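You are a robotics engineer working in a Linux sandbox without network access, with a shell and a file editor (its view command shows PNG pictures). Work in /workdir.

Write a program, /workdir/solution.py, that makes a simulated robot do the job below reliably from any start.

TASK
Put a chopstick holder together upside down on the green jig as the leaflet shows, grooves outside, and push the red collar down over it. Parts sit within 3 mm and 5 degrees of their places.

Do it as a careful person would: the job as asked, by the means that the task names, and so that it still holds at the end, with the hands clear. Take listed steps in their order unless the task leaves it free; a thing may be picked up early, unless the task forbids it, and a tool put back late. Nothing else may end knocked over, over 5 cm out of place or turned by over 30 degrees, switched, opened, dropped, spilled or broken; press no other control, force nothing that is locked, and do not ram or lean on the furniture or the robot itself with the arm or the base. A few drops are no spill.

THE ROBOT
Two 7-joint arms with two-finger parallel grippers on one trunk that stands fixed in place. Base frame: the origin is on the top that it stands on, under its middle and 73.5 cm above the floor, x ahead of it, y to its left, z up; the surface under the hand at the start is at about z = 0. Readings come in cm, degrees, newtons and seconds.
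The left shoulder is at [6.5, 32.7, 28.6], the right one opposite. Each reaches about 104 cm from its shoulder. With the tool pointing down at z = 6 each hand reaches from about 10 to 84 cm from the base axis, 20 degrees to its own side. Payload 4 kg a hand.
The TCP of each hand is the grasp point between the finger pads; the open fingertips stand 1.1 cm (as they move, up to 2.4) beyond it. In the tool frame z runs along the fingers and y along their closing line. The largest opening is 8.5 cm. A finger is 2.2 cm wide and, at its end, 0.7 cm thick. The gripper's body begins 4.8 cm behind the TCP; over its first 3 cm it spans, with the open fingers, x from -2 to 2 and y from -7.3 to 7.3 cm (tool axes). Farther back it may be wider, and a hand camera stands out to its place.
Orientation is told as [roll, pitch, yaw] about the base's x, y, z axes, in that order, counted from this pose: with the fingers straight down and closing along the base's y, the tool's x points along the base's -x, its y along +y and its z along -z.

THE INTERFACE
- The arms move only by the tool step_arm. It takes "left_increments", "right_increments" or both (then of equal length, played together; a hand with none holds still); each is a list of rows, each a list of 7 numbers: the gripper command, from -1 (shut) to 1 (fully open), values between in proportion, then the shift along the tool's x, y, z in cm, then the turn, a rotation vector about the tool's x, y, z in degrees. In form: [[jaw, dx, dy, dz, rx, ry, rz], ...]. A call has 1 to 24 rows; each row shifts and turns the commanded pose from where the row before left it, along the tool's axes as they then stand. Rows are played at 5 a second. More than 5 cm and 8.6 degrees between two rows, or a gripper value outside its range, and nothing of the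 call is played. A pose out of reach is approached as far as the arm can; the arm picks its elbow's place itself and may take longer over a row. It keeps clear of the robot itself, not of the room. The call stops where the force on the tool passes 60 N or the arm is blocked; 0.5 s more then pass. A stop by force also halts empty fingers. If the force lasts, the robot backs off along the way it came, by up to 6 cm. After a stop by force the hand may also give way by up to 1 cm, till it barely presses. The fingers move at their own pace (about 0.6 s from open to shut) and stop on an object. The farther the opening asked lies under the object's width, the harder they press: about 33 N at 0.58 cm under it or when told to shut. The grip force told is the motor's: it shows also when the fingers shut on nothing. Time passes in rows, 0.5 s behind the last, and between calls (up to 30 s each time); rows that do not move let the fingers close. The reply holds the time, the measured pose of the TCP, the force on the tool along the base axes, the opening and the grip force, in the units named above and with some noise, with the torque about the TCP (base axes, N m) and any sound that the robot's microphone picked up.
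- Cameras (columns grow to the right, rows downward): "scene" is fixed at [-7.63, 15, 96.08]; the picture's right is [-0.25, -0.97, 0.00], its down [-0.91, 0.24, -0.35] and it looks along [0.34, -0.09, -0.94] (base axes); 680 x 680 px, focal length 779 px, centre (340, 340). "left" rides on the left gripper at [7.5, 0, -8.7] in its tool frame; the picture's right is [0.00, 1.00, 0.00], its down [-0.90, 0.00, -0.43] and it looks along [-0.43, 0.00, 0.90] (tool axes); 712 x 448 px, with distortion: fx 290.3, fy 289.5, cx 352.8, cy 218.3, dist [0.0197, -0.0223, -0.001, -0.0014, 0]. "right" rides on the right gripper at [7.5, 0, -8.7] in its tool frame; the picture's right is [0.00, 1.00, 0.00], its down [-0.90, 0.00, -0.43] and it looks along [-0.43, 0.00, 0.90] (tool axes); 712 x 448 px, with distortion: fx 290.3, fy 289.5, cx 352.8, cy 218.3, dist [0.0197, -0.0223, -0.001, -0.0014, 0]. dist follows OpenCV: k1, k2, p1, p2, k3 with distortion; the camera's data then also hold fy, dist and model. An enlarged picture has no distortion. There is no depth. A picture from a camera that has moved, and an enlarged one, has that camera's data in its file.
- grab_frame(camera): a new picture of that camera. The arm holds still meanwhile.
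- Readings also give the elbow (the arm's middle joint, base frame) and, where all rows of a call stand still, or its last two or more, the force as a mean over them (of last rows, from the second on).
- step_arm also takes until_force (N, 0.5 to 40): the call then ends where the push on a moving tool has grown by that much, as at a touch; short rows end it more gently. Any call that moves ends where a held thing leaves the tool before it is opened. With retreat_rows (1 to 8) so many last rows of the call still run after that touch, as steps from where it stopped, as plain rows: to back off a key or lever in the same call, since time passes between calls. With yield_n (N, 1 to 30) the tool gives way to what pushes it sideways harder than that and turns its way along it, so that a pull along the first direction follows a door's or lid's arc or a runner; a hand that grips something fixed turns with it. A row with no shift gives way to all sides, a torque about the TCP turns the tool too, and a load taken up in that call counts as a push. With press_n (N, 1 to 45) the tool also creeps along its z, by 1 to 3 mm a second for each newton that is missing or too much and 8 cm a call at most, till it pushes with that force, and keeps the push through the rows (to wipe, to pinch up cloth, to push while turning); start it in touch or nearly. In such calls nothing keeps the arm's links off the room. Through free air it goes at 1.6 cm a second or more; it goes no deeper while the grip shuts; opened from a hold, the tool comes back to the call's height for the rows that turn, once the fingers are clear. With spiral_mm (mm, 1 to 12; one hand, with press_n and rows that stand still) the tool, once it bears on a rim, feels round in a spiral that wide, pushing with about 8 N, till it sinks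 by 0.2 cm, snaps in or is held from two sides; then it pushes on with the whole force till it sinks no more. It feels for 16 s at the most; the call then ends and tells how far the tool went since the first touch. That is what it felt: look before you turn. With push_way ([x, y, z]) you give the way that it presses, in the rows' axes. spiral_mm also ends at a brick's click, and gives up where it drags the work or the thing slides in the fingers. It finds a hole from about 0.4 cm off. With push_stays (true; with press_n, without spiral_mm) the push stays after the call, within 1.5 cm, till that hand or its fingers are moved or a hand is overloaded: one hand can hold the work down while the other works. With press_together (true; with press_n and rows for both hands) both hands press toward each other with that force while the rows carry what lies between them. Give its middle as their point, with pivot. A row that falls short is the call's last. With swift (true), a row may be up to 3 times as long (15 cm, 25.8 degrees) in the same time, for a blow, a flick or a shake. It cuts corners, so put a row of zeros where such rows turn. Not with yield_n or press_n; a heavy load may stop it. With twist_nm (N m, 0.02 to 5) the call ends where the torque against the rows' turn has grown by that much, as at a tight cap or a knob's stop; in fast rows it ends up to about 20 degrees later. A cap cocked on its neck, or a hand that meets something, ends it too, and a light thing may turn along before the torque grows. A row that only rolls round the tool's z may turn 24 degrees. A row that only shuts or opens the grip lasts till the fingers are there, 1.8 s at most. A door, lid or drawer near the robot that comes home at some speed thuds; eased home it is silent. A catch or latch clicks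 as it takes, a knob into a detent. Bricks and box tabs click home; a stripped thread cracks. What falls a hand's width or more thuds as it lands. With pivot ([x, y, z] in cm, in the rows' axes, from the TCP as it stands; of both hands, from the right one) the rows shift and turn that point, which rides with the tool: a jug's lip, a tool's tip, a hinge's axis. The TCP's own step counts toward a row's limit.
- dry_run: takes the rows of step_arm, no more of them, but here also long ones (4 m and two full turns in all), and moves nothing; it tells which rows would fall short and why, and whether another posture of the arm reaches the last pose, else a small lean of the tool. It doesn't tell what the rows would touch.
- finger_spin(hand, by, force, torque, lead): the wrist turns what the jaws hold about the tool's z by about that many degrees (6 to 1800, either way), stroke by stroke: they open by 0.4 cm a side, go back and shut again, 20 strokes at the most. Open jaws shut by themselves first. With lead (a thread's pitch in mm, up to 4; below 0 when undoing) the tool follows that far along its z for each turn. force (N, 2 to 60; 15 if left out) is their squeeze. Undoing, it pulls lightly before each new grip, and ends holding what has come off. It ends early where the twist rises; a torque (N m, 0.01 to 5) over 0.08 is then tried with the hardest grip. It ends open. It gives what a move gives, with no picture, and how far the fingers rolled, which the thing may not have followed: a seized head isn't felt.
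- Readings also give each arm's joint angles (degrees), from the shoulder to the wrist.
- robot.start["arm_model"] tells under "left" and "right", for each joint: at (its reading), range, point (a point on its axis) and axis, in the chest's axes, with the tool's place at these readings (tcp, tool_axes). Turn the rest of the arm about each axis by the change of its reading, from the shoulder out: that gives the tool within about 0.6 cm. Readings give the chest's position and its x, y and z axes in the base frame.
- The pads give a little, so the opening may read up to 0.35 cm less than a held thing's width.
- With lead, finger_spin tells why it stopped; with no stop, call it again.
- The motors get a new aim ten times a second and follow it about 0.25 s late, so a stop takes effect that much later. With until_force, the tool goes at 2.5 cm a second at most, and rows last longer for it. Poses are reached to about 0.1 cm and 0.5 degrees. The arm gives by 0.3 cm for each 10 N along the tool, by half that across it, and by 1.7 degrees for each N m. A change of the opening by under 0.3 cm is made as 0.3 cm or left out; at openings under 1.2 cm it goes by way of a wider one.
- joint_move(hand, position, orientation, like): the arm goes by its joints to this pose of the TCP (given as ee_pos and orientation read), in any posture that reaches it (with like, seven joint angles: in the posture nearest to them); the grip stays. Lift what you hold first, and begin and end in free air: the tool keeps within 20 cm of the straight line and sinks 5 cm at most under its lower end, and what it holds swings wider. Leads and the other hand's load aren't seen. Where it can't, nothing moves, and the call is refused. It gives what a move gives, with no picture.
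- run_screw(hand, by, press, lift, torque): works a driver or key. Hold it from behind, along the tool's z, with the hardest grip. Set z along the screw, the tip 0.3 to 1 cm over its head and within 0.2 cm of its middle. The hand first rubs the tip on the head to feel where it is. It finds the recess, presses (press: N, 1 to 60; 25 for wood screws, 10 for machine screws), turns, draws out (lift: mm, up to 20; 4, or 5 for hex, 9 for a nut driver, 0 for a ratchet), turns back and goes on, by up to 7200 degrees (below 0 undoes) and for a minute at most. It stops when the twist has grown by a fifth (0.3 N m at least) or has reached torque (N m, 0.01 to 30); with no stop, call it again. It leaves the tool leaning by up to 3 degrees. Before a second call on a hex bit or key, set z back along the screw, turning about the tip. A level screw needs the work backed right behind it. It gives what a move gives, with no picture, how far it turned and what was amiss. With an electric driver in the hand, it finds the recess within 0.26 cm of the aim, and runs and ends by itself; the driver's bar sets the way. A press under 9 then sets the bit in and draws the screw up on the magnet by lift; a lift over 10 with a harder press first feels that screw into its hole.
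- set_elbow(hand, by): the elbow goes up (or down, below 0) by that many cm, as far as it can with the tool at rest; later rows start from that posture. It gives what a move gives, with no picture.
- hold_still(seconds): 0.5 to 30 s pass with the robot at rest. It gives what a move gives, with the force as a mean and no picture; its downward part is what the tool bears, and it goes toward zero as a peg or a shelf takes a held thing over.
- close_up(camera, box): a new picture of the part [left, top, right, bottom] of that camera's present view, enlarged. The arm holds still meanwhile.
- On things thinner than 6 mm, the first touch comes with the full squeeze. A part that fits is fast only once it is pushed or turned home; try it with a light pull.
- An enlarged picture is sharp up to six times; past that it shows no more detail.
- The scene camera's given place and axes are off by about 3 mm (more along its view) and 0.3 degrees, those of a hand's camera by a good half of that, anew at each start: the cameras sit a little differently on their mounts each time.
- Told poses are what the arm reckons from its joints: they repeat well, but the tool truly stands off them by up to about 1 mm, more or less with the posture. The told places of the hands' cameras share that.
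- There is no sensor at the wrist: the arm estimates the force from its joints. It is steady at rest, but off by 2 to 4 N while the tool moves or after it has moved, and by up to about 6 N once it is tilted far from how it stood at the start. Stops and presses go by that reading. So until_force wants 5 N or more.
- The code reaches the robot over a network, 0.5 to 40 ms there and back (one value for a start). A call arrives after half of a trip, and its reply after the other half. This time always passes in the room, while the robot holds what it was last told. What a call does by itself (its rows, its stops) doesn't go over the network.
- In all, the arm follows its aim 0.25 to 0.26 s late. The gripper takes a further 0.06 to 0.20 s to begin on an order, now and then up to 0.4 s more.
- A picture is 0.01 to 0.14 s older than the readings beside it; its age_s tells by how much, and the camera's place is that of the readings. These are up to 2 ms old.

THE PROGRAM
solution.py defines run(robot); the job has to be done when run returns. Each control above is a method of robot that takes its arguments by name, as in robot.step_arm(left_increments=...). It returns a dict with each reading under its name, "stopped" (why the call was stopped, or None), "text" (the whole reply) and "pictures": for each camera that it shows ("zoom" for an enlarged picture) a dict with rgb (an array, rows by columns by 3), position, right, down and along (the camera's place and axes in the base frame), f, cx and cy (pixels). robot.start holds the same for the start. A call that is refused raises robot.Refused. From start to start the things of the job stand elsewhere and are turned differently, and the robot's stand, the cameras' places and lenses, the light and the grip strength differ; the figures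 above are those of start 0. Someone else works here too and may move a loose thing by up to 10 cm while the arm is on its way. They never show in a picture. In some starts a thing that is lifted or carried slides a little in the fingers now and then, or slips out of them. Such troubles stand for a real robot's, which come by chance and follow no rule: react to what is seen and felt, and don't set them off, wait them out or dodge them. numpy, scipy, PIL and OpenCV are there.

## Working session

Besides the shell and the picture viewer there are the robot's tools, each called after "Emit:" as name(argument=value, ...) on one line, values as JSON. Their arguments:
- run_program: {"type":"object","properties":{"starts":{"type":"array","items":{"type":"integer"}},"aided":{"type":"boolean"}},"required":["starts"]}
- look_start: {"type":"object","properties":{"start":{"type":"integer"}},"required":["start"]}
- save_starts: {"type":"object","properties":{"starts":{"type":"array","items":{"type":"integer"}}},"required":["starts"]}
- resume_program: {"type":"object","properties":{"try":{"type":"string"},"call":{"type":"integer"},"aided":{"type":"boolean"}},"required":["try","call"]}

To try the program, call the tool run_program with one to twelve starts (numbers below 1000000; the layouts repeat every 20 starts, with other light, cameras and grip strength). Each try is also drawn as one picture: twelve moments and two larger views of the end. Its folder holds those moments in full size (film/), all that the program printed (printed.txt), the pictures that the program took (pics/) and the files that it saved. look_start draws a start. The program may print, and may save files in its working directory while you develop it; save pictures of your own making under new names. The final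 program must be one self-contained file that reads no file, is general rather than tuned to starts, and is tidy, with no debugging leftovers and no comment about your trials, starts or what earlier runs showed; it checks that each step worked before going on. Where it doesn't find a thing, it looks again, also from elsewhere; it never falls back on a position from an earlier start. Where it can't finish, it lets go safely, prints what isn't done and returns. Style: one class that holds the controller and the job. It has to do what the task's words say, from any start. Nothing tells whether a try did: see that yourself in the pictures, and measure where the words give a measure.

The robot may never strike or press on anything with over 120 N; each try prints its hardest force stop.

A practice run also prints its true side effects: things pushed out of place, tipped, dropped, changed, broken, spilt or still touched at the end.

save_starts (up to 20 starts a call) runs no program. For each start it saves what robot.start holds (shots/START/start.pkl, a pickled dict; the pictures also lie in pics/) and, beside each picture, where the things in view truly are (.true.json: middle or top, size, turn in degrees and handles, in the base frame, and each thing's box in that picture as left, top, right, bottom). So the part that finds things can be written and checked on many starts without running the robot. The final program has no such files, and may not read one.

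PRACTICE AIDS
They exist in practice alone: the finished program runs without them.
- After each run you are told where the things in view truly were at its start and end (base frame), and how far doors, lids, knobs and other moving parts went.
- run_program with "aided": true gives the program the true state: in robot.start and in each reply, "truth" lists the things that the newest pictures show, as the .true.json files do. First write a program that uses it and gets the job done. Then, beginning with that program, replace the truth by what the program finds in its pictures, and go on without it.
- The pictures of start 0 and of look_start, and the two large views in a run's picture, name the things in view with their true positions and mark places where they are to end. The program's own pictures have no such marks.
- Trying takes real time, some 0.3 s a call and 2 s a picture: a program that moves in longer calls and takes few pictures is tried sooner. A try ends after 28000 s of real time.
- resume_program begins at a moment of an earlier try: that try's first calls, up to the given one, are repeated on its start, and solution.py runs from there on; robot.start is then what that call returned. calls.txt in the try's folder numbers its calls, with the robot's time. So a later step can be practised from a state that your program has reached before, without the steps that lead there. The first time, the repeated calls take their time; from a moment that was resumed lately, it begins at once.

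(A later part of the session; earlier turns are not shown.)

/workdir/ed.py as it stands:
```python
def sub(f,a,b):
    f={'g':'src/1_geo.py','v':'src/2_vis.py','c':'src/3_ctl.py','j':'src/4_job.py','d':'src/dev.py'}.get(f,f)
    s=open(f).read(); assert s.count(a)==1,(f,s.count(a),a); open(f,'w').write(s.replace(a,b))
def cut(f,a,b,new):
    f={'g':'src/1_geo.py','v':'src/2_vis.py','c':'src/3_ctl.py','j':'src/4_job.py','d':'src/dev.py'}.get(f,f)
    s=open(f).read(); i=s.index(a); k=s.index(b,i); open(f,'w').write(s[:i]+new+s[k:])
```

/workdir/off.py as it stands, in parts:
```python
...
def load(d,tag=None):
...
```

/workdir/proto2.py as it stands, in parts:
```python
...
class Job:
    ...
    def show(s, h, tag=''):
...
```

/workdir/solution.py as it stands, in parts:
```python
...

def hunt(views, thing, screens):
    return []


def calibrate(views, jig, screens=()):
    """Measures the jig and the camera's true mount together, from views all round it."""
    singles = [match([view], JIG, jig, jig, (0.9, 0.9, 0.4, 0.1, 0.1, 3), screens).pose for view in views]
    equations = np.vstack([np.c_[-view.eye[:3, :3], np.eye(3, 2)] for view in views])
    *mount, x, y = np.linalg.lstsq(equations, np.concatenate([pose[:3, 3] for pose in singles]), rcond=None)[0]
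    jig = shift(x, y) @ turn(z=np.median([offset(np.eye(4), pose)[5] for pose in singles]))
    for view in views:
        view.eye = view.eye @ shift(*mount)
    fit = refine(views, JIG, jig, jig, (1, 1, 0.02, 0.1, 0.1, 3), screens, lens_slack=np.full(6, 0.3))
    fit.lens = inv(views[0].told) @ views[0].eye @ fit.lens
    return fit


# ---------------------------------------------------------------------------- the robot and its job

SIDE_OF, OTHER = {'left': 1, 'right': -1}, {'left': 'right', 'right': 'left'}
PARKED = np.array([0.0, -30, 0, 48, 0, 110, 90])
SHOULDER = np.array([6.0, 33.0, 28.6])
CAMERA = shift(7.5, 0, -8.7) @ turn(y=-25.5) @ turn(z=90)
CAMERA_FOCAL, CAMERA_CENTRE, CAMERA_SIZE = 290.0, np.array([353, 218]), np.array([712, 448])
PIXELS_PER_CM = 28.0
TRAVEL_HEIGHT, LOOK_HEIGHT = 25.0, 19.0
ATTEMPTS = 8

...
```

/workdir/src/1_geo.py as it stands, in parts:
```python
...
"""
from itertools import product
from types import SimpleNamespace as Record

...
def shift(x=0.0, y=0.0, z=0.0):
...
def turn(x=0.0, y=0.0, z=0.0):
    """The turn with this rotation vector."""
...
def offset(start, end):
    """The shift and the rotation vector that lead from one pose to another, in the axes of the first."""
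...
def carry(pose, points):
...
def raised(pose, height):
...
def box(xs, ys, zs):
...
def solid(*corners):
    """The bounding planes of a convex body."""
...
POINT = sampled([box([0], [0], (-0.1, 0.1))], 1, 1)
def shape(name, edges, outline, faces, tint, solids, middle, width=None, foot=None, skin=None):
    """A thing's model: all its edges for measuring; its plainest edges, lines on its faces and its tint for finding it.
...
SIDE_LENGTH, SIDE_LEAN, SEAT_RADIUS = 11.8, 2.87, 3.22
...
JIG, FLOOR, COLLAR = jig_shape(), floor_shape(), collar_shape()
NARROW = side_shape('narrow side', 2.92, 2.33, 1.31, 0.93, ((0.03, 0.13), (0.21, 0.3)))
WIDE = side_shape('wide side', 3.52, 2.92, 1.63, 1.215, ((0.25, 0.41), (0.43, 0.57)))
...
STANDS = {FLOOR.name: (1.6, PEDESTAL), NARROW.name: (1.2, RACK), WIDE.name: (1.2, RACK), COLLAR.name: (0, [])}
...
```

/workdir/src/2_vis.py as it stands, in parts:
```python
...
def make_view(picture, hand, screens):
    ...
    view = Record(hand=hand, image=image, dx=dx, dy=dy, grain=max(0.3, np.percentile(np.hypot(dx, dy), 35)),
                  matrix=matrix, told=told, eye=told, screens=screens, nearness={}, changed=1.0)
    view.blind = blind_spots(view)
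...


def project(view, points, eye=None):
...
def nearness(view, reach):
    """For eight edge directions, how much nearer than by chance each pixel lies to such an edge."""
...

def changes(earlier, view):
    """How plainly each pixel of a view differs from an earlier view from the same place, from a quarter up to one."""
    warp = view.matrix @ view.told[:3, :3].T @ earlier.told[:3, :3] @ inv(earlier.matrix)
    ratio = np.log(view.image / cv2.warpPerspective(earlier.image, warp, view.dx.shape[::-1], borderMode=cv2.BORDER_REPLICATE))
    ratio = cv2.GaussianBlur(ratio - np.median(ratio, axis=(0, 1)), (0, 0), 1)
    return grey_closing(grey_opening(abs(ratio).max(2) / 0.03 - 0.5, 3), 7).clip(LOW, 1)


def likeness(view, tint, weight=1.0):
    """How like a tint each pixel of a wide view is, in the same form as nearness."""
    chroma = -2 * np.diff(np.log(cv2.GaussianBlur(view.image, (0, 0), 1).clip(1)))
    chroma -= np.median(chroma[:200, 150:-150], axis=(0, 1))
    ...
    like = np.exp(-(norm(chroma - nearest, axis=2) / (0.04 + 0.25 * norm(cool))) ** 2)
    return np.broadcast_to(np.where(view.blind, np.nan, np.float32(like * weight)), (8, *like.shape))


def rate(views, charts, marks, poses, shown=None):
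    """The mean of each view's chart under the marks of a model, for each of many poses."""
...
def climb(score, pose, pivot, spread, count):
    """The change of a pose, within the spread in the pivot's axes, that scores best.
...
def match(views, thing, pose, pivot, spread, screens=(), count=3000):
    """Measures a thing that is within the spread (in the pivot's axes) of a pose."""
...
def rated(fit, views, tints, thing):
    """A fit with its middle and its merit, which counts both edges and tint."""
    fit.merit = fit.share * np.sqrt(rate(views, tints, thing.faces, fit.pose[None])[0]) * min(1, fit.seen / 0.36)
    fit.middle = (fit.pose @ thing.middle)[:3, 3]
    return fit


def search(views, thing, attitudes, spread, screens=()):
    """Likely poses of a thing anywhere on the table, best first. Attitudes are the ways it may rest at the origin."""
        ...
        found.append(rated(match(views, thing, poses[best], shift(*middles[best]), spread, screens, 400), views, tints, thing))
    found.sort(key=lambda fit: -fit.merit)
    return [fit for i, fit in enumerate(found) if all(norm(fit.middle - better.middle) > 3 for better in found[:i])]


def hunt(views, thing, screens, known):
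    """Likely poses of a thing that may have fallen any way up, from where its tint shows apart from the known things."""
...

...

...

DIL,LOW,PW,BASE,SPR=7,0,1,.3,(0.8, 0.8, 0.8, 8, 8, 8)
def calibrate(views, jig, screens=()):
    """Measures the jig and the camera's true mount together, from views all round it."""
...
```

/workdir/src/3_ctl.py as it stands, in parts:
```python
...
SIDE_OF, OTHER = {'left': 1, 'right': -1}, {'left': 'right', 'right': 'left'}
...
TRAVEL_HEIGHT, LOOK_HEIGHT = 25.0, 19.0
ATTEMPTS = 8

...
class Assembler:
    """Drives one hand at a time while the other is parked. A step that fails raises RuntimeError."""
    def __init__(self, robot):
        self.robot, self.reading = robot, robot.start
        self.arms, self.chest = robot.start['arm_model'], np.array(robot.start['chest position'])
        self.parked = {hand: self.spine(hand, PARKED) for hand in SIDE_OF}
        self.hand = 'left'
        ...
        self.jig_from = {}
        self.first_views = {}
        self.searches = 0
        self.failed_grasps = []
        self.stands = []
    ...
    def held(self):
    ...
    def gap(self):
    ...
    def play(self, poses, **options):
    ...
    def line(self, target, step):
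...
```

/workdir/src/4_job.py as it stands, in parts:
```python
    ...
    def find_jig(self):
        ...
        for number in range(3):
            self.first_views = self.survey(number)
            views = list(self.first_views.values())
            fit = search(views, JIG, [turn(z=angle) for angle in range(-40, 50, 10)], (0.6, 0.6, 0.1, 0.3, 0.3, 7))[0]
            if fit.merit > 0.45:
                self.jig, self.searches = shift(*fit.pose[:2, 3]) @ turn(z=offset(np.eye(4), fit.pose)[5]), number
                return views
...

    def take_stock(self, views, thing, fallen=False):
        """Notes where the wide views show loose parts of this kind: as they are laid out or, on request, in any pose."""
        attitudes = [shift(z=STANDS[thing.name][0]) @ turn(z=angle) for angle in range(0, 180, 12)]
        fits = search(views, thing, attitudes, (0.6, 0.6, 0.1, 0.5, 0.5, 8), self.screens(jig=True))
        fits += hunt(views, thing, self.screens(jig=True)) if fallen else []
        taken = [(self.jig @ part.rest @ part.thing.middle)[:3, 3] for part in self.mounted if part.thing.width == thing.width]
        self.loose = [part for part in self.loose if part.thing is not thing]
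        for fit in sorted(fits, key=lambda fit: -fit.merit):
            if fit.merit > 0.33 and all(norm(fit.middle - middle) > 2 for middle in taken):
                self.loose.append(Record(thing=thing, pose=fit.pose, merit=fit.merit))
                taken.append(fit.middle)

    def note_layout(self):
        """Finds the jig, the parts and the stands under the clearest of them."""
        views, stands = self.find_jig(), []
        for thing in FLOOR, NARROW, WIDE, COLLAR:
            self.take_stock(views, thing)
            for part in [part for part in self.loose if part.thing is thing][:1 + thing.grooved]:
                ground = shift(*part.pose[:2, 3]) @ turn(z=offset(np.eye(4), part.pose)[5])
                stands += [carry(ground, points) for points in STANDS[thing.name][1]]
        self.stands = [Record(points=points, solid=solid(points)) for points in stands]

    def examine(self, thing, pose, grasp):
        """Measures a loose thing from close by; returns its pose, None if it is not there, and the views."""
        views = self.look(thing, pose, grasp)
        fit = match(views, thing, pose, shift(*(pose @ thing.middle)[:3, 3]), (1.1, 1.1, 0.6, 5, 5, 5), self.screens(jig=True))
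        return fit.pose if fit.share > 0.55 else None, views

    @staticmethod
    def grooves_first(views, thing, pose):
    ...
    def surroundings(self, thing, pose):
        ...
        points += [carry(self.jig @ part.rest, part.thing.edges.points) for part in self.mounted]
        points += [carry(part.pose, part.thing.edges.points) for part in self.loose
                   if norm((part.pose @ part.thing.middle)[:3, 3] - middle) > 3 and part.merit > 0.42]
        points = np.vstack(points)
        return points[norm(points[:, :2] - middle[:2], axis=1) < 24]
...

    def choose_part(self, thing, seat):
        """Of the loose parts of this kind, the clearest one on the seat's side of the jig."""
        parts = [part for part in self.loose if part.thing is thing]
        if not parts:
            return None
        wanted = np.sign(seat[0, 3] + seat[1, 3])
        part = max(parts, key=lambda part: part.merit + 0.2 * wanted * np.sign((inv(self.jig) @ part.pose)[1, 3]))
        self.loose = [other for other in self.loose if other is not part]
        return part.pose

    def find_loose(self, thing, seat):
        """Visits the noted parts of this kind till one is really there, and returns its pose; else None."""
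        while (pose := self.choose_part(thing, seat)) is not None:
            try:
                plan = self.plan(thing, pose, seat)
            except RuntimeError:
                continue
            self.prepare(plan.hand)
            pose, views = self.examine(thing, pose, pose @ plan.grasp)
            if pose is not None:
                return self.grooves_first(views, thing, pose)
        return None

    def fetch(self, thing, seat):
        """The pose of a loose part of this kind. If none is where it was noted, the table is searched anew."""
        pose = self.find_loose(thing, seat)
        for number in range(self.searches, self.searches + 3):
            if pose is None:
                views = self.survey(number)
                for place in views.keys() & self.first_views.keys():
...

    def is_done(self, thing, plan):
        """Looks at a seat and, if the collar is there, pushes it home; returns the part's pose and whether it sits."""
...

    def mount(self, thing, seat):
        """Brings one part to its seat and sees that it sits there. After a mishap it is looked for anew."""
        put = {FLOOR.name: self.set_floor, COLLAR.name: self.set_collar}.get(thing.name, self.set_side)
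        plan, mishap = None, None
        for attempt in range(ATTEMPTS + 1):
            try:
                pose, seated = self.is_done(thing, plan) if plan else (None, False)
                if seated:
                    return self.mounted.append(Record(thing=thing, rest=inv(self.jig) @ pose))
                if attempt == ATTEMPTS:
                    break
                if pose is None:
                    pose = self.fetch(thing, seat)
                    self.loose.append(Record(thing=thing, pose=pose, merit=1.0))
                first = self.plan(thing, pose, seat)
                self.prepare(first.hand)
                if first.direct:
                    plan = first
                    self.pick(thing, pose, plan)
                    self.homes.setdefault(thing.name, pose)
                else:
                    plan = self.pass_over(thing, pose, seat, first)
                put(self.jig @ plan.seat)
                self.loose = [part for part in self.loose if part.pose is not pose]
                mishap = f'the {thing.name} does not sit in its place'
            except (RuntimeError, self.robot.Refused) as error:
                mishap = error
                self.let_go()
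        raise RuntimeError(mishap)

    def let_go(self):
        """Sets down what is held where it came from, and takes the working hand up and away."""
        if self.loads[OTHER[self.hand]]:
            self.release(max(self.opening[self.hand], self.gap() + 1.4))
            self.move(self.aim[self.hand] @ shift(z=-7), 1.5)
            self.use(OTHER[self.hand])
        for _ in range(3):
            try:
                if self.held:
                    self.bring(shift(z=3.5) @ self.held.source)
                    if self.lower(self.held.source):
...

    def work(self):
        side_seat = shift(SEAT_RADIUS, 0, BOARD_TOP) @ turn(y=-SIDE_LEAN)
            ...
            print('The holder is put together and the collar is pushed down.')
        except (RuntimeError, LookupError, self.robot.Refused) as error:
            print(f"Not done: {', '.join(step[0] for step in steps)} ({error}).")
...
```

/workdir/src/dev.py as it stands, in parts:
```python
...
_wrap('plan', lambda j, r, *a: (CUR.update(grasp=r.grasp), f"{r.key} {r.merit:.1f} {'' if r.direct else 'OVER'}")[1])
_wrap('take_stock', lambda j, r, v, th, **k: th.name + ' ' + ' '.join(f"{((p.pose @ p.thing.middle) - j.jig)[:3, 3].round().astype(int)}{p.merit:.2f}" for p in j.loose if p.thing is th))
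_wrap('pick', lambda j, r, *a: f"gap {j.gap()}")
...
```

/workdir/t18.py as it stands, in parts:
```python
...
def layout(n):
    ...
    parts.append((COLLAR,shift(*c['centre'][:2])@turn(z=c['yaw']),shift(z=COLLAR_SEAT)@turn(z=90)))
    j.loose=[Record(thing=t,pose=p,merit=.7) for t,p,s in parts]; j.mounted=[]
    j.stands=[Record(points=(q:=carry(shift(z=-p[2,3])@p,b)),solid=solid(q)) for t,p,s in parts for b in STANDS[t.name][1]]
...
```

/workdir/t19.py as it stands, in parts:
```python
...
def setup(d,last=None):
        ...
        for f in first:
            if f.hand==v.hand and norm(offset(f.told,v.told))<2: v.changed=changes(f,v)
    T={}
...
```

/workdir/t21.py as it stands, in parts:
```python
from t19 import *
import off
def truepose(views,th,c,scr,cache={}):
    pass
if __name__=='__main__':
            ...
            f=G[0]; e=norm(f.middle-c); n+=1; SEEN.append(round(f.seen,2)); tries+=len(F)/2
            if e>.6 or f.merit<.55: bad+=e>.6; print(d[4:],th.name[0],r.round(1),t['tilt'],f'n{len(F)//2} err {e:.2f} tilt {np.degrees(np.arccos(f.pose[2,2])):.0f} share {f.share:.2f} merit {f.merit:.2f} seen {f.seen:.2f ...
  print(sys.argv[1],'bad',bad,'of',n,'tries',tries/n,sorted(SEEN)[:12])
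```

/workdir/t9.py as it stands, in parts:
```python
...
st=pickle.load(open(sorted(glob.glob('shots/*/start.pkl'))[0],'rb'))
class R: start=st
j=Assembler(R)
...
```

```bash
cd /workdir && python3 - <<'E'
from ed import *
cut('v',"def hunt(views","def calibrate(views",'''def hunt(views, thing, screens):
    """Likely poses of a thing that may have fallen any way up, tried about the places where its tint shows most."""
    tints, edges = [likeness(view, thing.tint) for view in views], [nearness(view, 7) for view in views]
    axes = np.arange(-4, 64), np.arange(-46, 64), np.arange(0.3, 11)
    spots = np.tile(np.eye(4), (len(box(*axes)), 1, 1))
    spots[:, :3, 3] = box(*axes)
    votes = rate(views, tints, POINT, spots).reshape([len(axis) for axis in axes])
    votes = uniform_filter(votes ** 3, 3, mode='constant').ravel()

    def score(poses):
        lowest = (poses[:, 2, :3] @ thing.outline.points.T).min(1) + poses[:, 2, 3]
        return rate(views, tints, thing.skin, poses) * (0.3 + rate(views, edges, thing.outline, poses)) * (lowest > -0.6)

    found = []
    for _ in range(8):
        spot = spots[votes.argmax()]
        centre = spot @ climb(score, spot @ inv(thing.middle), spot, (4, 4, 3, 110, 110, 110), 15000)
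        for pose in centre @ inv(thing.middle), centre @ turn(x=180) @ inv(thing.middle):
            if thing.grooved or pose[2, 2] >= 0:
                found.append(rated(match(views, thing, pose, centre, (0.8, 0.8, 0.8, 8, 8, 8), screens, 800), views, tints, thing))
        if max(fit.merit for fit in found) > 0.72:
            break
        votes[cdist(spots[:, :3, 3], [spot[:3, 3], *carry(pose, thing.skin.points)]).min(1) < 2.5] = 0
    return found


''')
cut('v',"def changes(earlier","    chroma = -2",'''def changes(earlier, view):
    """How plainly each pixel of a view differs from an earlier view from the same place, from 0 to 1."""
    warp = view.matrix @ view.told[:3, :3].T @ earlier.told[:3, :3] @ inv(earlier.matrix)
    ratio = np.log(view.image / cv2.warpPerspective(earlier.image, warp, view.dx.shape[::-1], borderMode=cv2.BORDER_REPLICATE))
    ratio = cv2.GaussianBlur(ratio - np.median(ratio, axis=(0, 1)), (0, 0), 1)
    return grey_closing(grey_opening(abs(ratio).max(2) / 0.03 - 0.5, 3), 7).clip(0, 1)


def likeness(view, tint):
    """How like a tint each pixel of a wide view is, weighted by the view's interest; in the same form as nearness."""
''')
sub('v',"np.float32(like * weight)","np.float32(like * view.interest)")
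sub('v',"nearness={}, changed=1.0)","nearness={}, interest=np.ones_like(dx))")
cut('j',"    def take_stock(self","    def note_layout",'''    def take_stock(self, views, thing, fallen=False):
        """Notes where the wide views show loose parts of this kind: as they are laid out or, on request, in any pose."""
        base, screens = shift(z=STANDS[thing.name][0]), self.screens(jig=True)
        attitudes = [base @ turn(z=angle) for angle in range(0, 180, 12)]
        if fallen and thing.grooved:
            on_edge = shift(z=thing.foot / 2 - 0.3) @ turn(x=90 + SIDE_LEAN) @ inv(thing.middle)
            attitudes += [base @ turn(z=angle) @ on_edge for angle in range(0, 360, 12)]
        fits = search(views, thing, attitudes, (0.6, 0.6, 0.1, 0.5, 0.5, 8), screens)
        fits += hunt(views, thing, screens) if fallen else []
        taken = [(self.jig @ part.rest @ part.thing.middle)[:3, 3] for part in self.mounted]
        self.loose = [part for part in self.loose if part.thing is not thing]
        for fit in sorted(fits, key=lambda fit: -fit.merit):
            if fit.merit > (0.45 if fallen else 0.33) and all(norm(fit.middle - middle) > 2 for middle in taken):
                self.loose.append(Record(thing=thing, pose=fit.pose, merit=fit.merit))
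                taken.append(fit.middle)

    def look_round(self, thing, number):
        """Searches the table anew for parts of this kind, chiefly where it has changed since the first look."""
        views = self.survey(number)
        for place, view in views.items():
            if place in self.first_views:
                view.interest = changes(self.first_views[place], view)
            for part in self.mounted:
                if part.thing is thing:
                    outline = cv2.convexHull(np.int32(project(view, carry(self.jig @ part.rest, thing.edges.points))))
                    cv2.fillConvexPoly(view.interest, outline, 0)
        self.take_stock(list(views.values()), thing, fallen=True)

''')
sub('j','''                views = self.survey(number)
                for place in views.keys() & self.first_views.keys():
                    views[place].changed = changes(self.first_views[place], views[place])
                self.take_stock(list(views.values()), thing, fallen=True)
''','''                self.look_round(thing, number)
''')
sub('t19.py',"v.changed=changes(f,v)","v.interest=changes(f,v)")
cut('t21.py',"            F=hunt(","            G=[",'''            keep=[v.interest.copy() for v in views]
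            for v in views:
                for k in known: cv2.fillConvexPoly(v.interest,cv2.convexHull(np.int32(project(v,k))),0)
            j.jig=J; j.stands=[Record(solid=s) for s in scr[len(JIG.solids):]]; j.take_stock(views,th,fallen=True)
            F=[Record(middle=(p.pose@th.middle)[:3,3],pose=p.pose,merit=p.merit,share=0,seen=0) for p in j.loose if p.thing is th] or [Record(middle=np.zeros(3),pose=np.eye(4),merit=0,share=0,seen=0)]
            for v,k in zip(views,keep): v.interest=k
''')
sub('t21.py',"import off\n","import off\nfrom t9 import j\n")
sub('t21.py',"'(other)'*(G[0] is not F[0]))","[(round(float(norm(f.middle-c)),1),round(float(f.merit),2)) for f in F])")
E
D1="019_start2 019_start8 019_start9 019_start11 019_start13 019_start14 019_start15"; D2="019_start18 018_start0 018_start1 018_start3 018_start4 018_start5 018_start7 018_start10"
export OMP_NUM_THREADS=1 OPENBLAS_NUM_THREADS=1
(python3 t21.py "" $D1 > v/1.txt 2>&1 &  python3 t21.py "" $D2 > v/2.txt 2>&1; wait; cat v/1.txt v/2.txt | grep -v "^.\[")
```

```text
 bad 0 of 17 tries 1.088235294117647 [0, 0, 0, 0, 0, 0, 0, 0, 0, 0, 0, 0]
start0 n [  4.1 -37.2   3.3] 100 n4 err 21.98 tilt 93 share 0.00 merit 0.64 seen 0.00 MISS [(22.0, 0.64), (58.8, 0.6), (18.6, 0.6), (2.2, 0.59), (55.1, 0.57), (20.4, 0.55), (7.1, 0.48), (35.2, 0.48)]
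start10 n [-0.1 -3.2  9.7] 10 n2 err 17.27 tilt 88 share 0.00 merit 0.65 seen 0.00 MISS [(17.3, 0.65), (25.5, 0.6), (16.4, 0.5), (9.3, 0.5)]
 bad 2 of 20 tries 1.05 [0, 0, 0, 0, 0, 0, 0, 0, 0, 0, 0, 0]
```

```bash
cd /workdir && cat > t23.py <<'E'
from t11 import *
from t9 import j
res={}
for d in sys.argv[1:]:
    if not os.path.exists(f'{d}/views.pkl'): continue
    S=pickle.load(open(f'{d}/views.pkl','rb')); idx=[i for i,s in enumerate(S[:8]) if s['tag']=='survey']; views=[V(S[i]) for i in idx]
    T={}
    for i in idx:
        for t in S[i]['truth']: T[t['name'],tuple(np.round(t['centre']))]=t
    fit=search(views, JIG, [turn(z=angle) for angle in range(-40, 50, 10)], (0.6, 0.6, 0.1, 0.3, 0.3, 7))[0]
    j.jig=shift(*fit.pose[:2,3])@turn(z=offset(np.eye(4),fit.pose)[5]); j.stands=[]; j.loose=[]; out=f'{d[5:]} jig {fit.merit:.2f}'
    for th in FLOOR,NARROW,WIDE,COLLAR:
        j.take_stock(views,th); C=[np.array(t['centre']) for t in T.values() if th.name in t['name']]
        P=[(p.merit,min(norm((p.pose@th.middle)[:3,3]-c) for c in C)) for p in j.loose if p.thing is th]
        good=[m for m,e in P if e<1]; badm=max([m for m,e in P if e>=1],default=0); g=min(good) if len(good)>=1+th.grooved else 0
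        out+=f' {th.name[0]} {g:.2f}/{badm:.2f}'+'!'*int(g<badm+.05 or g<.42)
    print(out)
E
export OMP_NUM_THREADS=1 OPENBLAS_NUM_THREADS=1
(python3 t23.py runs/018_* runs/019_* > v/1.txt 2>&1 &  python3 t23.py runs/013_* runs/014_* > v/2.txt 2>&1; wait; cat v/1.txt v/2.txt | grep -v "^.\[")
```

```text
018_start0 jig 0.61 f 0.54/0.38 n 0.44/0.00 w 0.47/0.00 c 0.53/0.00
018_start1 jig 0.84 f 0.84/0.43 n 0.65/0.00 w 0.68/0.00 c 0.90/0.00
018_start10 jig 0.78 f 0.67/0.42 n 0.56/0.00 w 0.60/0.00 c 0.79/0.00
018_start2 jig 0.65 f 0.63/0.39 n 0.62/0.00 w 0.66/0.00 c 0.65/0.00
018_start3 jig 0.60 f 0.61/0.40 n 0.54/0.33 w 0.54/0.00 c 0.59/0.00
018_start4 jig 0.62 f 0.58/0.37 n 0.50/0.00 w 0.57/0.00 c 0.74/0.00
018_start5 jig 0.77 f 0.73/0.42 n 0.58/0.38 w 0.62/0.00 c 0.58/0.00
018_start7 jig 0.73 f 0.65/0.43 n 0.55/0.34 w 0.61/0.00 c 0.86/0.00
019_start11 jig 0.62 f 0.57/0.42 n 0.55/0.33 w 0.57/0.00 c 0.53/0.00
019_start13 jig 0.78 f 0.74/0.45 n 0.66/0.36 w 0.72/0.00 c 0.83/0.00
019_start14 jig 0.78 f 0.74/0.37 n 0.64/0.44 w 0.69/0.00 c 0.88/0.00
019_start15 jig 0.83 f 0.84/0.44 n 0.68/0.00 w 0.69/0.00 c 0.92/0.00
019_start18 jig 0.61 f 0.59/0.45 n 0.55/0.00 w 0.49/0.00 c 0.66/0.00
019_start2 jig 0.63 f 0.62/0.36 n 0.63/0.00 w 0.67/0.00 c 0.61/0.00
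019_start8 jig 0.73 f 0.66/0.45 n 0.54/0.35 w 0.57/0.00 c 0.74/0.00
019_start9 jig 0.77 f 0.82/0.42 n 0.53/0.35 w 0.62/0.00 c 0.79/0.00
013_start33 jig 0.70 f 0.71/0.40 n 0.59/0.37 w 0.66/0.00 c 0.84/0.00
013_start36 jig 0.71 f 0.76/0.41 n 0.58/0.35 w 0.57/0.00 c 0.61/0.00
013_start37 jig 0.76 f 0.63/0.46 n 0.57/0.34 w 0.60/0.00 c 0.69/0.00
013_start38 jig 0.74 f 0.83/0.39 n 0.45/0.00 w 0.61/0.00 c 0.70/0.00
013_start39 jig 0.57 f 0.48/0.38 n 0.55/0.00 w 0.54/0.00 c 0.83/0.00
013_start40 jig 0.74 f 0.74/0.43 n 0.56/0.34 w 0.51/0.00 c 0.58/0.00
013_start41 jig 0.60 f 0.66/0.44 n 0.62/0.34 w 0.57/0.00 c 0.75/0.00
013_start42 jig 0.66 f 0.67/0.44 n 0.60/0.00 w 0.58/0.00 c 0.67/0.00
014_start43 jig 0.74 f 0.70/0.48 n 0.65/0.38 w 0.67/0.00 c 0.73/0.00
014_start44 jig 0.61 f 0.66/0.42 n 0.51/0.34 w 0.53/0.00 c 0.74/0.00
014_start45 jig 0.64 f 0.62/0.36 n 0.52/0.35 w 0.50/0.00 c 0.45/0.00
014_start46 jig 0.82 f 0.81/0.50 n 0.66/0.00 w 0.69/0.00 c 0.91/0.00
014_start47 jig 0.63 f 0.57/0.41 n 0.51/0.37 w 0.60/0.00 c 0.60/0.00
014_start48 jig 0.77 f 0.77/0.44 n 0.65/0.00 w 0.68/0.00 c 0.86/0.00
014_start49 jig 0.53 f 0.68/0.42 n 0.57/0.00 w 0.59/0.00 c 0.69/0.00
014_start50 jig 0.80 f 0.77/0.42 n 0.55/0.36 w 0.64/0.00 c 0.91/0.00
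014_start52 jig 0.74 f 0.58/0.44 n 0.66/0.37 w 0.62/0.00 c 0.61/0.00
014_start54 jig 0.66 f 0.66/0.46 n 0.60/0.46 w 0.68/0.42 c 0.76/0.00
014_start55 jig 0.75 f 0.71/0.41 n 0.64/0.00 w 0.67/0.00 c 0.86/0.00
```

```bash
cd /workdir && cat runs/01[3489]_*/log.txt | grep " examine " | grep -v "None None\| None (" | sed 's/ side/_side/' | awk '{print $6, $7}' | sort -k1,1 -k2,2n | awk '{c[$1]++; if(c[$1]<=5) a[$1]=a[$1]" "$2} END{for(k in a) print k,c[k],a[k]}'; python3 - <<'E'
from ed import *
cut('j',"    def take_stock(self","    def examine(self",'''    def take_stock(self, views, thing, fallen=False):
        """Fits of the loose parts of a kind in wide views, best first: as they are laid out or, on request, in any pose."""
        base, screens = shift(z=STANDS[thing.name][0]), self.screens(jig=True)
        attitudes = [base @ turn(z=angle) for angle in range(0, 180, 12)]
        if fallen and thing.grooved:
            on_edge = shift(z=thing.foot / 2 - 0.3) @ turn(x=90 + SIDE_LEAN) @ inv(thing.middle)
            attitudes += [base @ turn(z=angle) @ on_edge for angle in range(0, 360, 12)]
        fits = search(views, thing, attitudes, (0.6, 0.6, 0.1, 0.5, 0.5, 8), screens)
        fits += hunt(views, thing, screens) if fallen else []
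        mounted = [(self.jig @ part.rest @ part.thing.middle)[:3, 3] for part in self.mounted]
        return [fit for fit in distinct(fits) if fit.merit > 0.33 and all(norm(fit.middle - middle) > 2 for middle in mounted)]

    def note_layout(self):
        """Finds the jig, the parts and the stands under them."""
        views = self.find_jig()
        for thing in FLOOR, NARROW, WIDE, COLLAR:
            self.loose += self.take_stock(views, thing)[:2 if thing.grooved else 1]
        for part in self.loose:
            ground = shift(*part.pose[:2, 3]) @ turn(z=offset(np.eye(4), part.pose)[5])
            blocks = [carry(ground, points) for points in STANDS[part.thing.name][1]]
            self.stands += [Record(points=points, solid=solid(points)) for points in blocks]

    def look_round(self, thing, number):
        """Searches the table anew for parts of a kind; where the first look was from the same place, only among the changes."""
        views = self.survey(number)
        for place, view in views.items():
            if place in self.first_views:
                view.interest = changes(self.first_views[place], view)
            for part in self.mounted:
                if part.thing is thing:
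                    outline = cv2.convexHull(np.int32(project(view, carry(self.jig @ part.rest, thing.edges.points))))
                    cv2.fillConvexPoly(view.interest, outline, 0)
        return self.take_stock(list(views.values()), thing, fallen=True)

''')
sub('v','''    found.sort(key=lambda fit: -fit.merit)
    return [fit for i, fit in enumerate(found) if all(norm(fit.middle - better.middle) > 3 for better in found[:i])]
''','''    return distinct(found)
''')
sub('v','''    """A fit with its middle and its merit, which counts both edges and tint."""''','''    """A fit with its thing, its middle and its merit, which counts edges, tint and how much of it is in sight."""''')
sub('v','''    fit.middle = (fit.pose @ thing.middle)[:3, 3]
    return fit
''','''    fit.thing, fit.middle = thing, (fit.pose @ thing.middle)[:3, 3]
    return fit


def distinct(fits):
    """The fits, best first, without those that lie on a better one."""
    fits = sorted(fits, key=lambda fit: -fit.merit)
    return [fit for i, fit in enumerate(fits) if all(norm(fit.middle - better.middle) > 3 for better in fits[:i])]
''')
sub('j','''        points += [carry(part.pose, part.thing.edges.points) for part in self.loose
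                   if norm((part.pose @ part.thing.middle)[:3, 3] - middle) > 3 and part.merit > 0.42]
''','''        points += [carry(part.pose, part.thing.edges.points) for part in self.loose if norm(part.middle - middle) > 3]
''')
sub('j',"self.jig, self.searches = shift","self.jig, self.first_survey = shift")
sub('c',"        self.first_views = {}\n        self.searches = 0\n","        self.first_survey, self.first_views = 0, {}\n")
cut('j',"    def choose_part(self","    def is_done(self",'''    def choose_part(self, thing, seat):
        """Takes from the noted parts of this kind the one on the seat's side of the jig, and returns its pose; else None."""
        wanted = seat[0, 3] + seat[1, 3]
        part = max((part for part in self.loose if part.thing is thing), key=lambda part: wanted * part.middle[1], default=None)
        self.loose = [other for other in self.loose if other is not part]
        return part and part.pose

    def leads(self, thing, lead):
        """Poses where a part may be: the given one, then what new looks round the table show."""
        if lead is not None:
            yield lead
        for number in range(3):
            yield from [fit.pose for fit in self.look_round(thing, self.first_survey + number)[:3]]

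    def fetch(self, thing, seat, lead):
        """Follows the leads till a part of this kind is really there, and returns its pose."""
        for pose in self.leads(thing, lead):
            try:
                plan = self.plan(thing, pose, seat)
            except RuntimeError:
                continue
            self.prepare(plan.hand)
            pose, views = self.examine(thing, pose, pose @ plan.grasp)
            if pose is not None:
                self.loose = [part for part in self.loose if norm(part.middle - (pose @ thing.middle)[:3, 3]) > 3]
                return self.grooves_first(views, thing, pose)
        raise LookupError(f'no {thing.name} is to be seen within reach')

''')
cut('j',"    def mount(self","    def work(self",'''    def mount(self, thing, seat):
        """Brings one part to its seat and sees that it sits there. After a mishap it is looked for anew."""
        put = {FLOOR.name: self.set_floor, COLLAR.name: self.set_collar}.get(thing.name, self.set_side)
        lead, plan, mishap = self.choose_part(thing, seat), None, None
        for attempt in range(ATTEMPTS + 1):
            try:
                pose, seated = self.is_done(thing, plan) if plan else (None, False)
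                if seated:
                    return self.mounted.append(Record(thing=thing, rest=inv(self.jig) @ pose))
                if attempt == ATTEMPTS:
                    break
                if pose is None:
                    pose = lead = self.fetch(thing, seat, None if attempt % 4 == 3 else lead)
                first = self.plan(thing, pose, seat)
                self.prepare(first.hand)
                if first.direct:
                    self.pick(thing, pose, first)
                    self.homes.setdefault(thing.name, pose)
                plan = first if first.direct else self.pass_over(thing, pose, seat, first)
                put(self.jig @ plan.seat)
                mishap = f'the {thing.name} does not sit in its place'
            except self.mishaps as error:
                mishap = error
                self.let_go()
        raise RuntimeError(mishap)

    def withdraw(self):
        """Opens the working hand a little, and draws it back and up."""
        self.release(max(self.opening[self.hand], self.gap() + 0.8))
        self.play(self.line(self.aim[self.hand] @ shift(z=-4), 1.5))
        self.play(self.line(raised(self.aim[self.hand], TRAVEL_HEIGHT), 1.5))

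    def let_go(self):
        """Sets down what is held where it came from, and takes the hands away."""
        if self.loads[OTHER[self.hand]]:
            self.withdraw()
            with suppress(*self.mishaps):
                self.park()
            self.hand = OTHER[self.hand]
        for _ in range(3):
            with suppress(*self.mishaps):
                if self.held:
                    self.bring(shift(z=3.5) @ self.held.source)
                    if self.lower(self.held.source):
                        self.release(self.held.width + 0.8)
        with suppress(*self.mishaps):
            if self.held:
                self.lower(self.held.source)
        self.withdraw()

''')
sub('j',"        except (RuntimeError, LookupError, self.robot.Refused) as error:","        except (LookupError, *self.mishaps) as error:")
sub('j',"""        except (RuntimeError, self.robot.Refused) as error:
            print(f'The hand""","""        except self.mishaps as error:
            print(f'The hand""")
sub('c',"        self.robot, self.reading = robot, robot.start\n","        self.robot, self.reading = robot, robot.start\n        self.mishaps = RuntimeError, robot.Refused\n")
sub('g',"from itertools import product\n","from contextlib import suppress\nfrom itertools import product\n")
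sub('c',"ATTEMPTS = 8","ATTEMPTS = 10")
sub('d',"""th.name + ' ' + ' '.join(f"{((p.pose @ p.thing.middle) - j.jig)[:3, 3].round().astype(int)}{p.merit:.2f}" for p in j.loose if p.thing is th))""",
"""th.name + ' ' + ' '.join(f"{(p.middle - j.jig[:3, 3]).round().astype(int)}{p.merit:.2f}" for p in r[:4]))""")
sub('t9.py',"class R: start=st","class R: start=st; Refused=KeyError")
sub('t18.py',"Record(thing=t,pose=p,merit=.7)","Record(thing=t,pose=p,merit=.7,middle=(p@t.middle)[:3,3])")
E
cat > src/dev_drop.py <<'E'

_bring = Assembler.bring
def _dropping(self, pose):
    name = self.held.thing.name
    rng = CUR.setdefault('rng', np.random.default_rng(int(self.robot.start['pictures']['scene']['rgb'].sum())))
    todo = CUR.setdefault('todo', {k: list(v) for k, v in DROPS.items()})
    fresh = 'let_go' not in CUR['stack'] and 'pass_over' not in CUR['stack'] and CUR.get('dropped') != len(self.mounted)
    if fresh and todo.get(name) and todo[name].pop(0):
        CUR['dropped'] = len(self.mounted)
        fall(self, pose, rng)
        T = self.robot.grab_frame(camera='scene').get('truth') or []
        log('LANDED', name, [(np.array(t['centre']) - self.jig[:3, 3], t['yaw'], t['tilt']) for t in T if name in t['name']])
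        self.jaws(0)
        raise RuntimeError('test drop')
    return _bring(self, pose)
Assembler.bring = _dropping
DROPS = {'narrow side': [0, 1], 'wide side': [1]}
E
./build.sh src/dev.py src/dev_falls.py src/dev_drop.py
```

```text
wide_side 62  0.63 0.65 0.68 0.74 0.75
narrow_side 69  0.73 0.73 0.76 0.79 0.8
floor 36  0.58 0.66 0.67 0.67 0.68
collar 20  0.87 0.95 0.95 0.95 0.96
1297 solution.py
```

Emit:
run_program(starts=[0,1,4,12], aided=true)

```text
start 0: the program ran to its end; ended at 905 s after 475 calls; force stops 0; side effects: none; picture: runs/020_start0/film.png
truly, at the start (base frame, cm): wide side middle [34.0, 18.0, 7.1], turned -90.0 degrees; narrow side middle [34.0, 28.5, 7.1], turned -90.0 degrees; wide side middle [34.0, -16.0, 7.1], turned -90.0 degrees; narrow side middle [34.0, -26.5, 7.1], turned -90.0 degrees; square floor middle [22.0, 20.0, 1.9], turned -70.0 degrees; red collar middle [6.5, -13.1, 0.8], turned 19.0 degrees; leaflet middle [50.4, -6.7, 13.3], turned -93.0 degrees; g clamp middle [59.0, 48.0, 1.3], turned -70.0 degrees
truly, at the end (base frame, cm): wide side middle [26.8, 1.0, 7.7], turned -90.0 degrees; narrow side middle [30.0, 4.2, 7.7], turned -180.0 degrees; wide side middle [27.0, -16.0, 0.3], turned -177.0 degrees; narrow side middle [30.0, -2.2, 7.7], turned 0.0 degrees; square floor middle [29.9, 1.0, 11.9], turned -179.0 degrees; red collar middle [6.5, -13.1, 0.8], turned 19.0 degrees
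Not done: the far wide side, the collar (no wide side is to be seen within reach).
['no hand can get at floor', 'test drop', 'test drop', 'fingers did not close on wide side', 'no hand can get at wide side', 'no hand can get at wide side', 'no hand can get at wide side', 'no hand can get at wide side', 'no wide side is to be seen within ']

start 1: the program ran to its end; ended at 634 s after 295 calls; force stops 0; side effects: none; picture: runs/020_start1/film.png
truly, at the start (base frame, cm): wide side middle [39.0, 13.0, 7.1], turned -90.0 degrees; narrow side middle [39.0, 23.5, 7.1], turned -90.0 degrees; wide side middle [39.0, -21.0, 7.1], turned -90.0 degrees; narrow side middle [39.0, -31.5, 7.1], turned -90.0 degrees; square floor middle [27.0, 15.0, 1.9], turned -70.0 degrees; red collar middle [16.6, -14.1, 0.8], turned -38.0 degrees; leaflet middle [59.0, -11.7, 13.3], turned -86.0 degrees; g clamp middle [64.0, 43.0, 1.3], turned -70.0 degrees
truly, at the end (base frame, cm): wide side middle [39.0, 13.0, 7.1], turned -90.0 degrees; narrow side middle [35.0, -1.1, 7.7], turned -180.0 degrees; wide side middle [39.0, -21.0, 7.1], turned -90.0 degrees; narrow side middle [45.3, -15.9, 1.8], turned -134.0 degrees; square floor middle [35.0, -4.0, 12.0], turned -179.0 degrees; red collar middle [16.6, -14.1, 0.8], turned -38.0 degrees
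Not done: the right narrow side, the near wide side, the far wide side, the collar (no narrow side is to be seen within reach).
['test drop', 'no hand can get at narrow side', 'no hand can get at narrow side', 'no hand can get at narrow side', 'no narrow side is to be seen withi']

start 4: the program ran to its end; ended at 1061 s after 576 calls; force stops 0; side effects: none; picture: runs/020_start4/film.png
truly, at the start (base frame, cm): wide side middle [39.0, 28.0, 7.1], turned -90.0 degrees; narrow side middle [39.0, 38.5, 7.1], turned -90.0 degrees; wide side middle [39.0, -6.0, 7.1], turned -90.0 degrees; narrow side middle [39.0, -16.5, 7.1], turned -90.0 degrees; square floor middle [27.0, 30.0, 1.9], turned -70.0 degrees; red collar middle [25.0, -20.8, 0.8], turned -81.0 degrees; leaflet middle [61.3, 12.8, 13.3], turned -87.0 degrees
truly, at the end (base frame, cm): wide side middle [38.0, 11.0, 7.7], turned 90.0 degrees; narrow side middle [35.0, 13.9, 7.7], turned 180.0 degrees; wide side middle [32.1, 11.0, 7.7], turned -90.0 degrees; narrow side middle [35.0, 8.1, 7.7], turned 0.0 degrees; square floor middle [35.0, 11.0, 12.0], turned 180.0 degrees; red collar middle [35.0, 11.0, 10.3], turned -90.0 degrees
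The holder is put together and the collar is pushed down.
['test drop', 'it found no way there; nothing mov', 'narrow side is not seen in hand', 'test drop']

start 12: the program ran to its end; ended at 990 s after 516 calls; force stops 0; side effects: none; picture: runs/020_start12/film.png
truly, at the start (base frame, cm): wide side middle [39.0, 23.0, 7.1], turned -90.0 degrees; narrow side middle [39.0, 33.5, 7.1], turned -90.0 degrees; wide side middle [39.0, -11.0, 7.1], turned -90.0 degrees; narrow side middle [39.0, -21.5, 7.1], turned -90.0 degrees; square floor middle [27.0, 25.0, 1.9], turned -70.0 degrees; red collar middle [21.8, -27.4, 0.8], turned -24.0 degrees; leaflet middle [55.4, 1.2, 13.3], turned -86.0 degrees
truly, at the end (base frame, cm): wide side middle [37.9, 6.0, 7.7], turned 90.0 degrees; narrow side middle [35.0, 8.9, 7.7], turned 180.0 degrees; wide side middle [32.1, 6.0, 7.7], turned -90.0 degrees; narrow side middle [35.0, 3.1, 7.7], turned 0.0 degrees; square floor middle [35.0, 6.0, 12.0], turned 180.0 degrees; red collar middle [35.0, 6.0, 10.3], turned -90.0 degrees
The holder is put together and the collar is pushed down.
['test drop', 'fingers met something on their way', 'test drop', 'fingers did not close on wide side']
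```

```bash
cd /workdir && cat > rec.sh <<'E'
#!/bin/bash
# rec.sh RUN : the log from each mishap to the next good seat
sed -e 's/array//g; s/\[ */[/g; s/  */ /g; s/ \]/]/g; s/narrow side/N/g; s/wide side/W/g; s/measure_grip/mg/; s/RuntimeError//; s/ TRUE.* err/ err/; s/stopped[^:]*: the force on the tool changed.*/TOUCH/; s/stopped[^:]*: the held thing.*/LEFT/' runs/$1/log.txt | awk '/!!|stop|LANDED/{on=1} on{print} /ok=True/{on=0}' | grep -v "test drop\|snd\|pick gap" | awk '/ plan /{if($0~/OVER/||1){p=$6 $7 $8 $9 $10; if(p==q) next; q=p}} {print}' | cut -c1-${W:-135}
E
chmod +x rec.sh; ./rec.sh 020_start0; echo; ./rec.sh 020_start1
```

```text
 !! 107 256.5 mount/fetch/plan ('no hand can get at the floor')
107 256s v30-30 r plan ('floor', 'right', 28) 16.9 
114 276s v30-32 r examine floor 0.68 [-0.01 -0.16 -0.05 -1.45 2.95 0.3] at [-8.16 18.98 1.94] err [-0.02 0.03 -0.01]
114 276s v32-32 r plan ('floor', 'right', 28) 16.6 
125 299s v32-33 r mg 0.92 moved 0.30 total [-0.17 -0. 0.09 -0.58 2.86 0.13] err [-0.11 0.01 -0.13]
128 302s v33-34 r mg 0.88 moved 0.07 total [-0.18 -0.01 0.06 -0.15 3.19 -0.05] err [-0.17 0.01 -0.09]
139 312s v34-36 r inspect floor 0.81 [-0.02 0.04 -0.04 0.47 2.96 -0.43] ok=False err [-0.02 0.03 -0.09]
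139 312s v36-36 r plan ('floor', 'right', 7) 10.7 
151 335s v36-37 r mg 0.72 moved 0.26 total [-0.05 0.01 -0.04 1.36 -3.79 0.03] err [0.04 0.03 -0.04]
154 337s v37-38 r mg 0.72 moved 0.09 total [-0.06 0.01 -0.03 0.89 -2.31 -0.22] err [-0.04 0.05 -0.05]
165 348s v38-40 r inspect floor 0.73 [-0.05 0.02 -0.04 0.92 -2.73 0.27] ok=True err [0.02 0. -0.09]
LANDED N [(([-0.11, 2.91, 7.7]), 180.0, 3), (([3.99, -27.49, 7.1]), -90.0, 0)]
246 480s v52-54 r inspect N 0.49 None ok=False 
246 480s v54-54 r plan ('N', 'right', 0) 17.0 
254 489s v54-56 r examine N 0.85 [-0.04 0.04 -0.02 -0.05 0.09 -0.25] at [3.98 -27.53 7.03] err [0.02 -0.08 -0.09]
 grooves (0.1, 0.02)
265 504s v56-57 r mg 0.99 moved 0.10 total [0.03 0. -0.05 -0.06 0.27 -0.1] err [0.05 -0.02 -0.04]
279 518s v57-59 r inspect N 0.89 [-0. -0. -0.12 -0.02 2.85 0.02] ok=True err [-0. -0.03 -0.12]
LANDED W [(([3.99, 17.01, 7.1]), -90.0, 0), (([-3.01, -16.99, 0.3]), -177.0, 90)]
308 570s v62-64 r inspect W 0.52 None ok=False 
308 570s v64-64 r plan ('W', 'right', 0) 17.0 
314 577s v64-66 r examine W 0.65 [2. -1.41 -0.19 1.59 -10.8 -0.37] at [4.01 -16.94 7.06] err [6.12 1.62 6.46]
 grooves (0.4, None)
314 577s v66-66 r plan ('W', 'right', 0) 15.9 
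 !! 319 584.7 mount/pick ('the fingers did not close on the W')
328 594s v66-68 r inspect W 0.5 None ok=False 
328 594s v68-68 r plan ('W', 'right', 14) 15.9 
336 609s v68-70 r examine W 0.28 None at [3.12 -15.37 6.76] 
364 678s v78-78 l take_stock W [-3 -17 0]0.77 [4 17 7]0.37
 !! 364 677.5 mount/fetch/plan ('no hand can get at the W')
364 678s v78-78 l plan ('W', 'left', 0) 16.9 
371 704s v78-80 l examine W 0.82 [-0.23 0.03 -0.05 -0.09 0.92 -0.56] at [4.11 16.91 7.06] err [-0.17 0.07 -0.09]
 grooves (0.02, 0.11)
371 704s v80-80 l plan ('W', 'left', 0) 17.0 
384 729s v80-81 l mg 0.89 moved 0.09 total [-0.03 0.03 -0.01 -0.07 -0.2 0.21] err [-0.1 0.06 -0.17]
398 744s v81-83 l inspect W 0.71 [-0.08 -0.03 -0.01 0.03 2.82 0.09] ok=True err [-0.09 0.15 -0.02]
 !! 426 791.2 mount/fetch/plan ('no hand can get at the W')
453 856s v99-99 l take_stock W [-3 -17 0]0.73
 !! 453 855.9 mount/fetch/plan ('no hand can get at the W')
471 890s v104-104 r take_stock W [-3 -17 0]0.80
 !! 471 889.9 mount/fetch/plan ('no hand can get at the W')
 !! 471 889.9 mount/fetch LookupError('no W is to be seen within reach')
Traceback (most recent call last):
 File "solution.py", line 1205, in g
 try: r = f(self, *a, **k)
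 ~^^^^^^^^^^^^^^^
 File "solution.py", line 1101, in fetch
 raise LookupError(f'no {thing.name} is to be seen within reach')
LookupError: no W is to be seen within reach

cpu 115 pics 104

LANDED N [(([-0.02, 2.87, 7.7]), -180.0, 3), (([10.28, -11.93, 1.8]), -134.0, 92)]
156 331s v29-31 r inspect N 0.43 None ok=False 
156 331s v31-31 r plan ('N', 'right', 0) 17.0 
162 339s v31-33 r examine N 0.34 None at [3.99 -27.51 7.03] 
190 397s v41-41 l take_stock N [10 -12 2]0.76 [4 26 4]0.48 [5 -27 4]0.45 [-9 20 3]0.38
 !! 190 396.7 mount/fetch/plan ('no hand can get at the N')
190 397s v41-41 l plan ('N', 'left', 28) -2.2 OVER
197 425s v41-43 l examine N 0.49 None at [4.15 26.15 3.84] 
197 425s v43-43 l plan ('N', 'left', 5) 3.8 
207 438s v43-45 l examine N 0.35 None at [5.39 -26.81 4.41] 
235 491s v53-53 r take_stock N [10 -12 2]0.78 [3 27 3]0.67 [1 19 6]0.66 [1 -18 2]0.54
 !! 235 491.1 mount/fetch/plan ('no hand can get at the N')
235 491s v53-53 r plan ('N', 'left', 39) -14.2 OVER
245 532s v53-55 l examine N 0.55 None at [3.2 26.96 2.71] 
245 532s v55-55 l plan ('N', 'right', 199) -12.3 OVER
256 553s v55-57 r examine N 0.43 None at [1.32 19.2 5.6] 
275 580s v62-62 l take_stock N [10 -12 2]0.81 [1 17 4]0.64 [1 24 4]0.61 [-9 16 4]0.33
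 !! 275 580.1 mount/fetch/plan ('no hand can get at the N')
275 580s v62-62 l plan ('N', 'left', 197) -7.0 OVER
282 608s v62-64 l examine N 0.37 None at [0.78 17.48 3.68] 
282 608s v64-64 l plan ('N', 'left', 28) -2.4 OVER
290 626s v64-66 l examine N 0.42 None at [0.7 23.89 3.82] 
 !! 290 625.6 mount/fetch LookupError('no N is to be seen within reach')
Traceback (most recent call last):
 File "solution.py", line 1205, in g
 try: r = f(self, *a, **k)
 ~^^^^^^^^^^^^^^^
 File "solution.py", line 1101, in fetch
 raise LookupError(f'no {thing.name} is to be seen within reach')
LookupError: no N is to be seen within reach

cpu 95 pics 66
```

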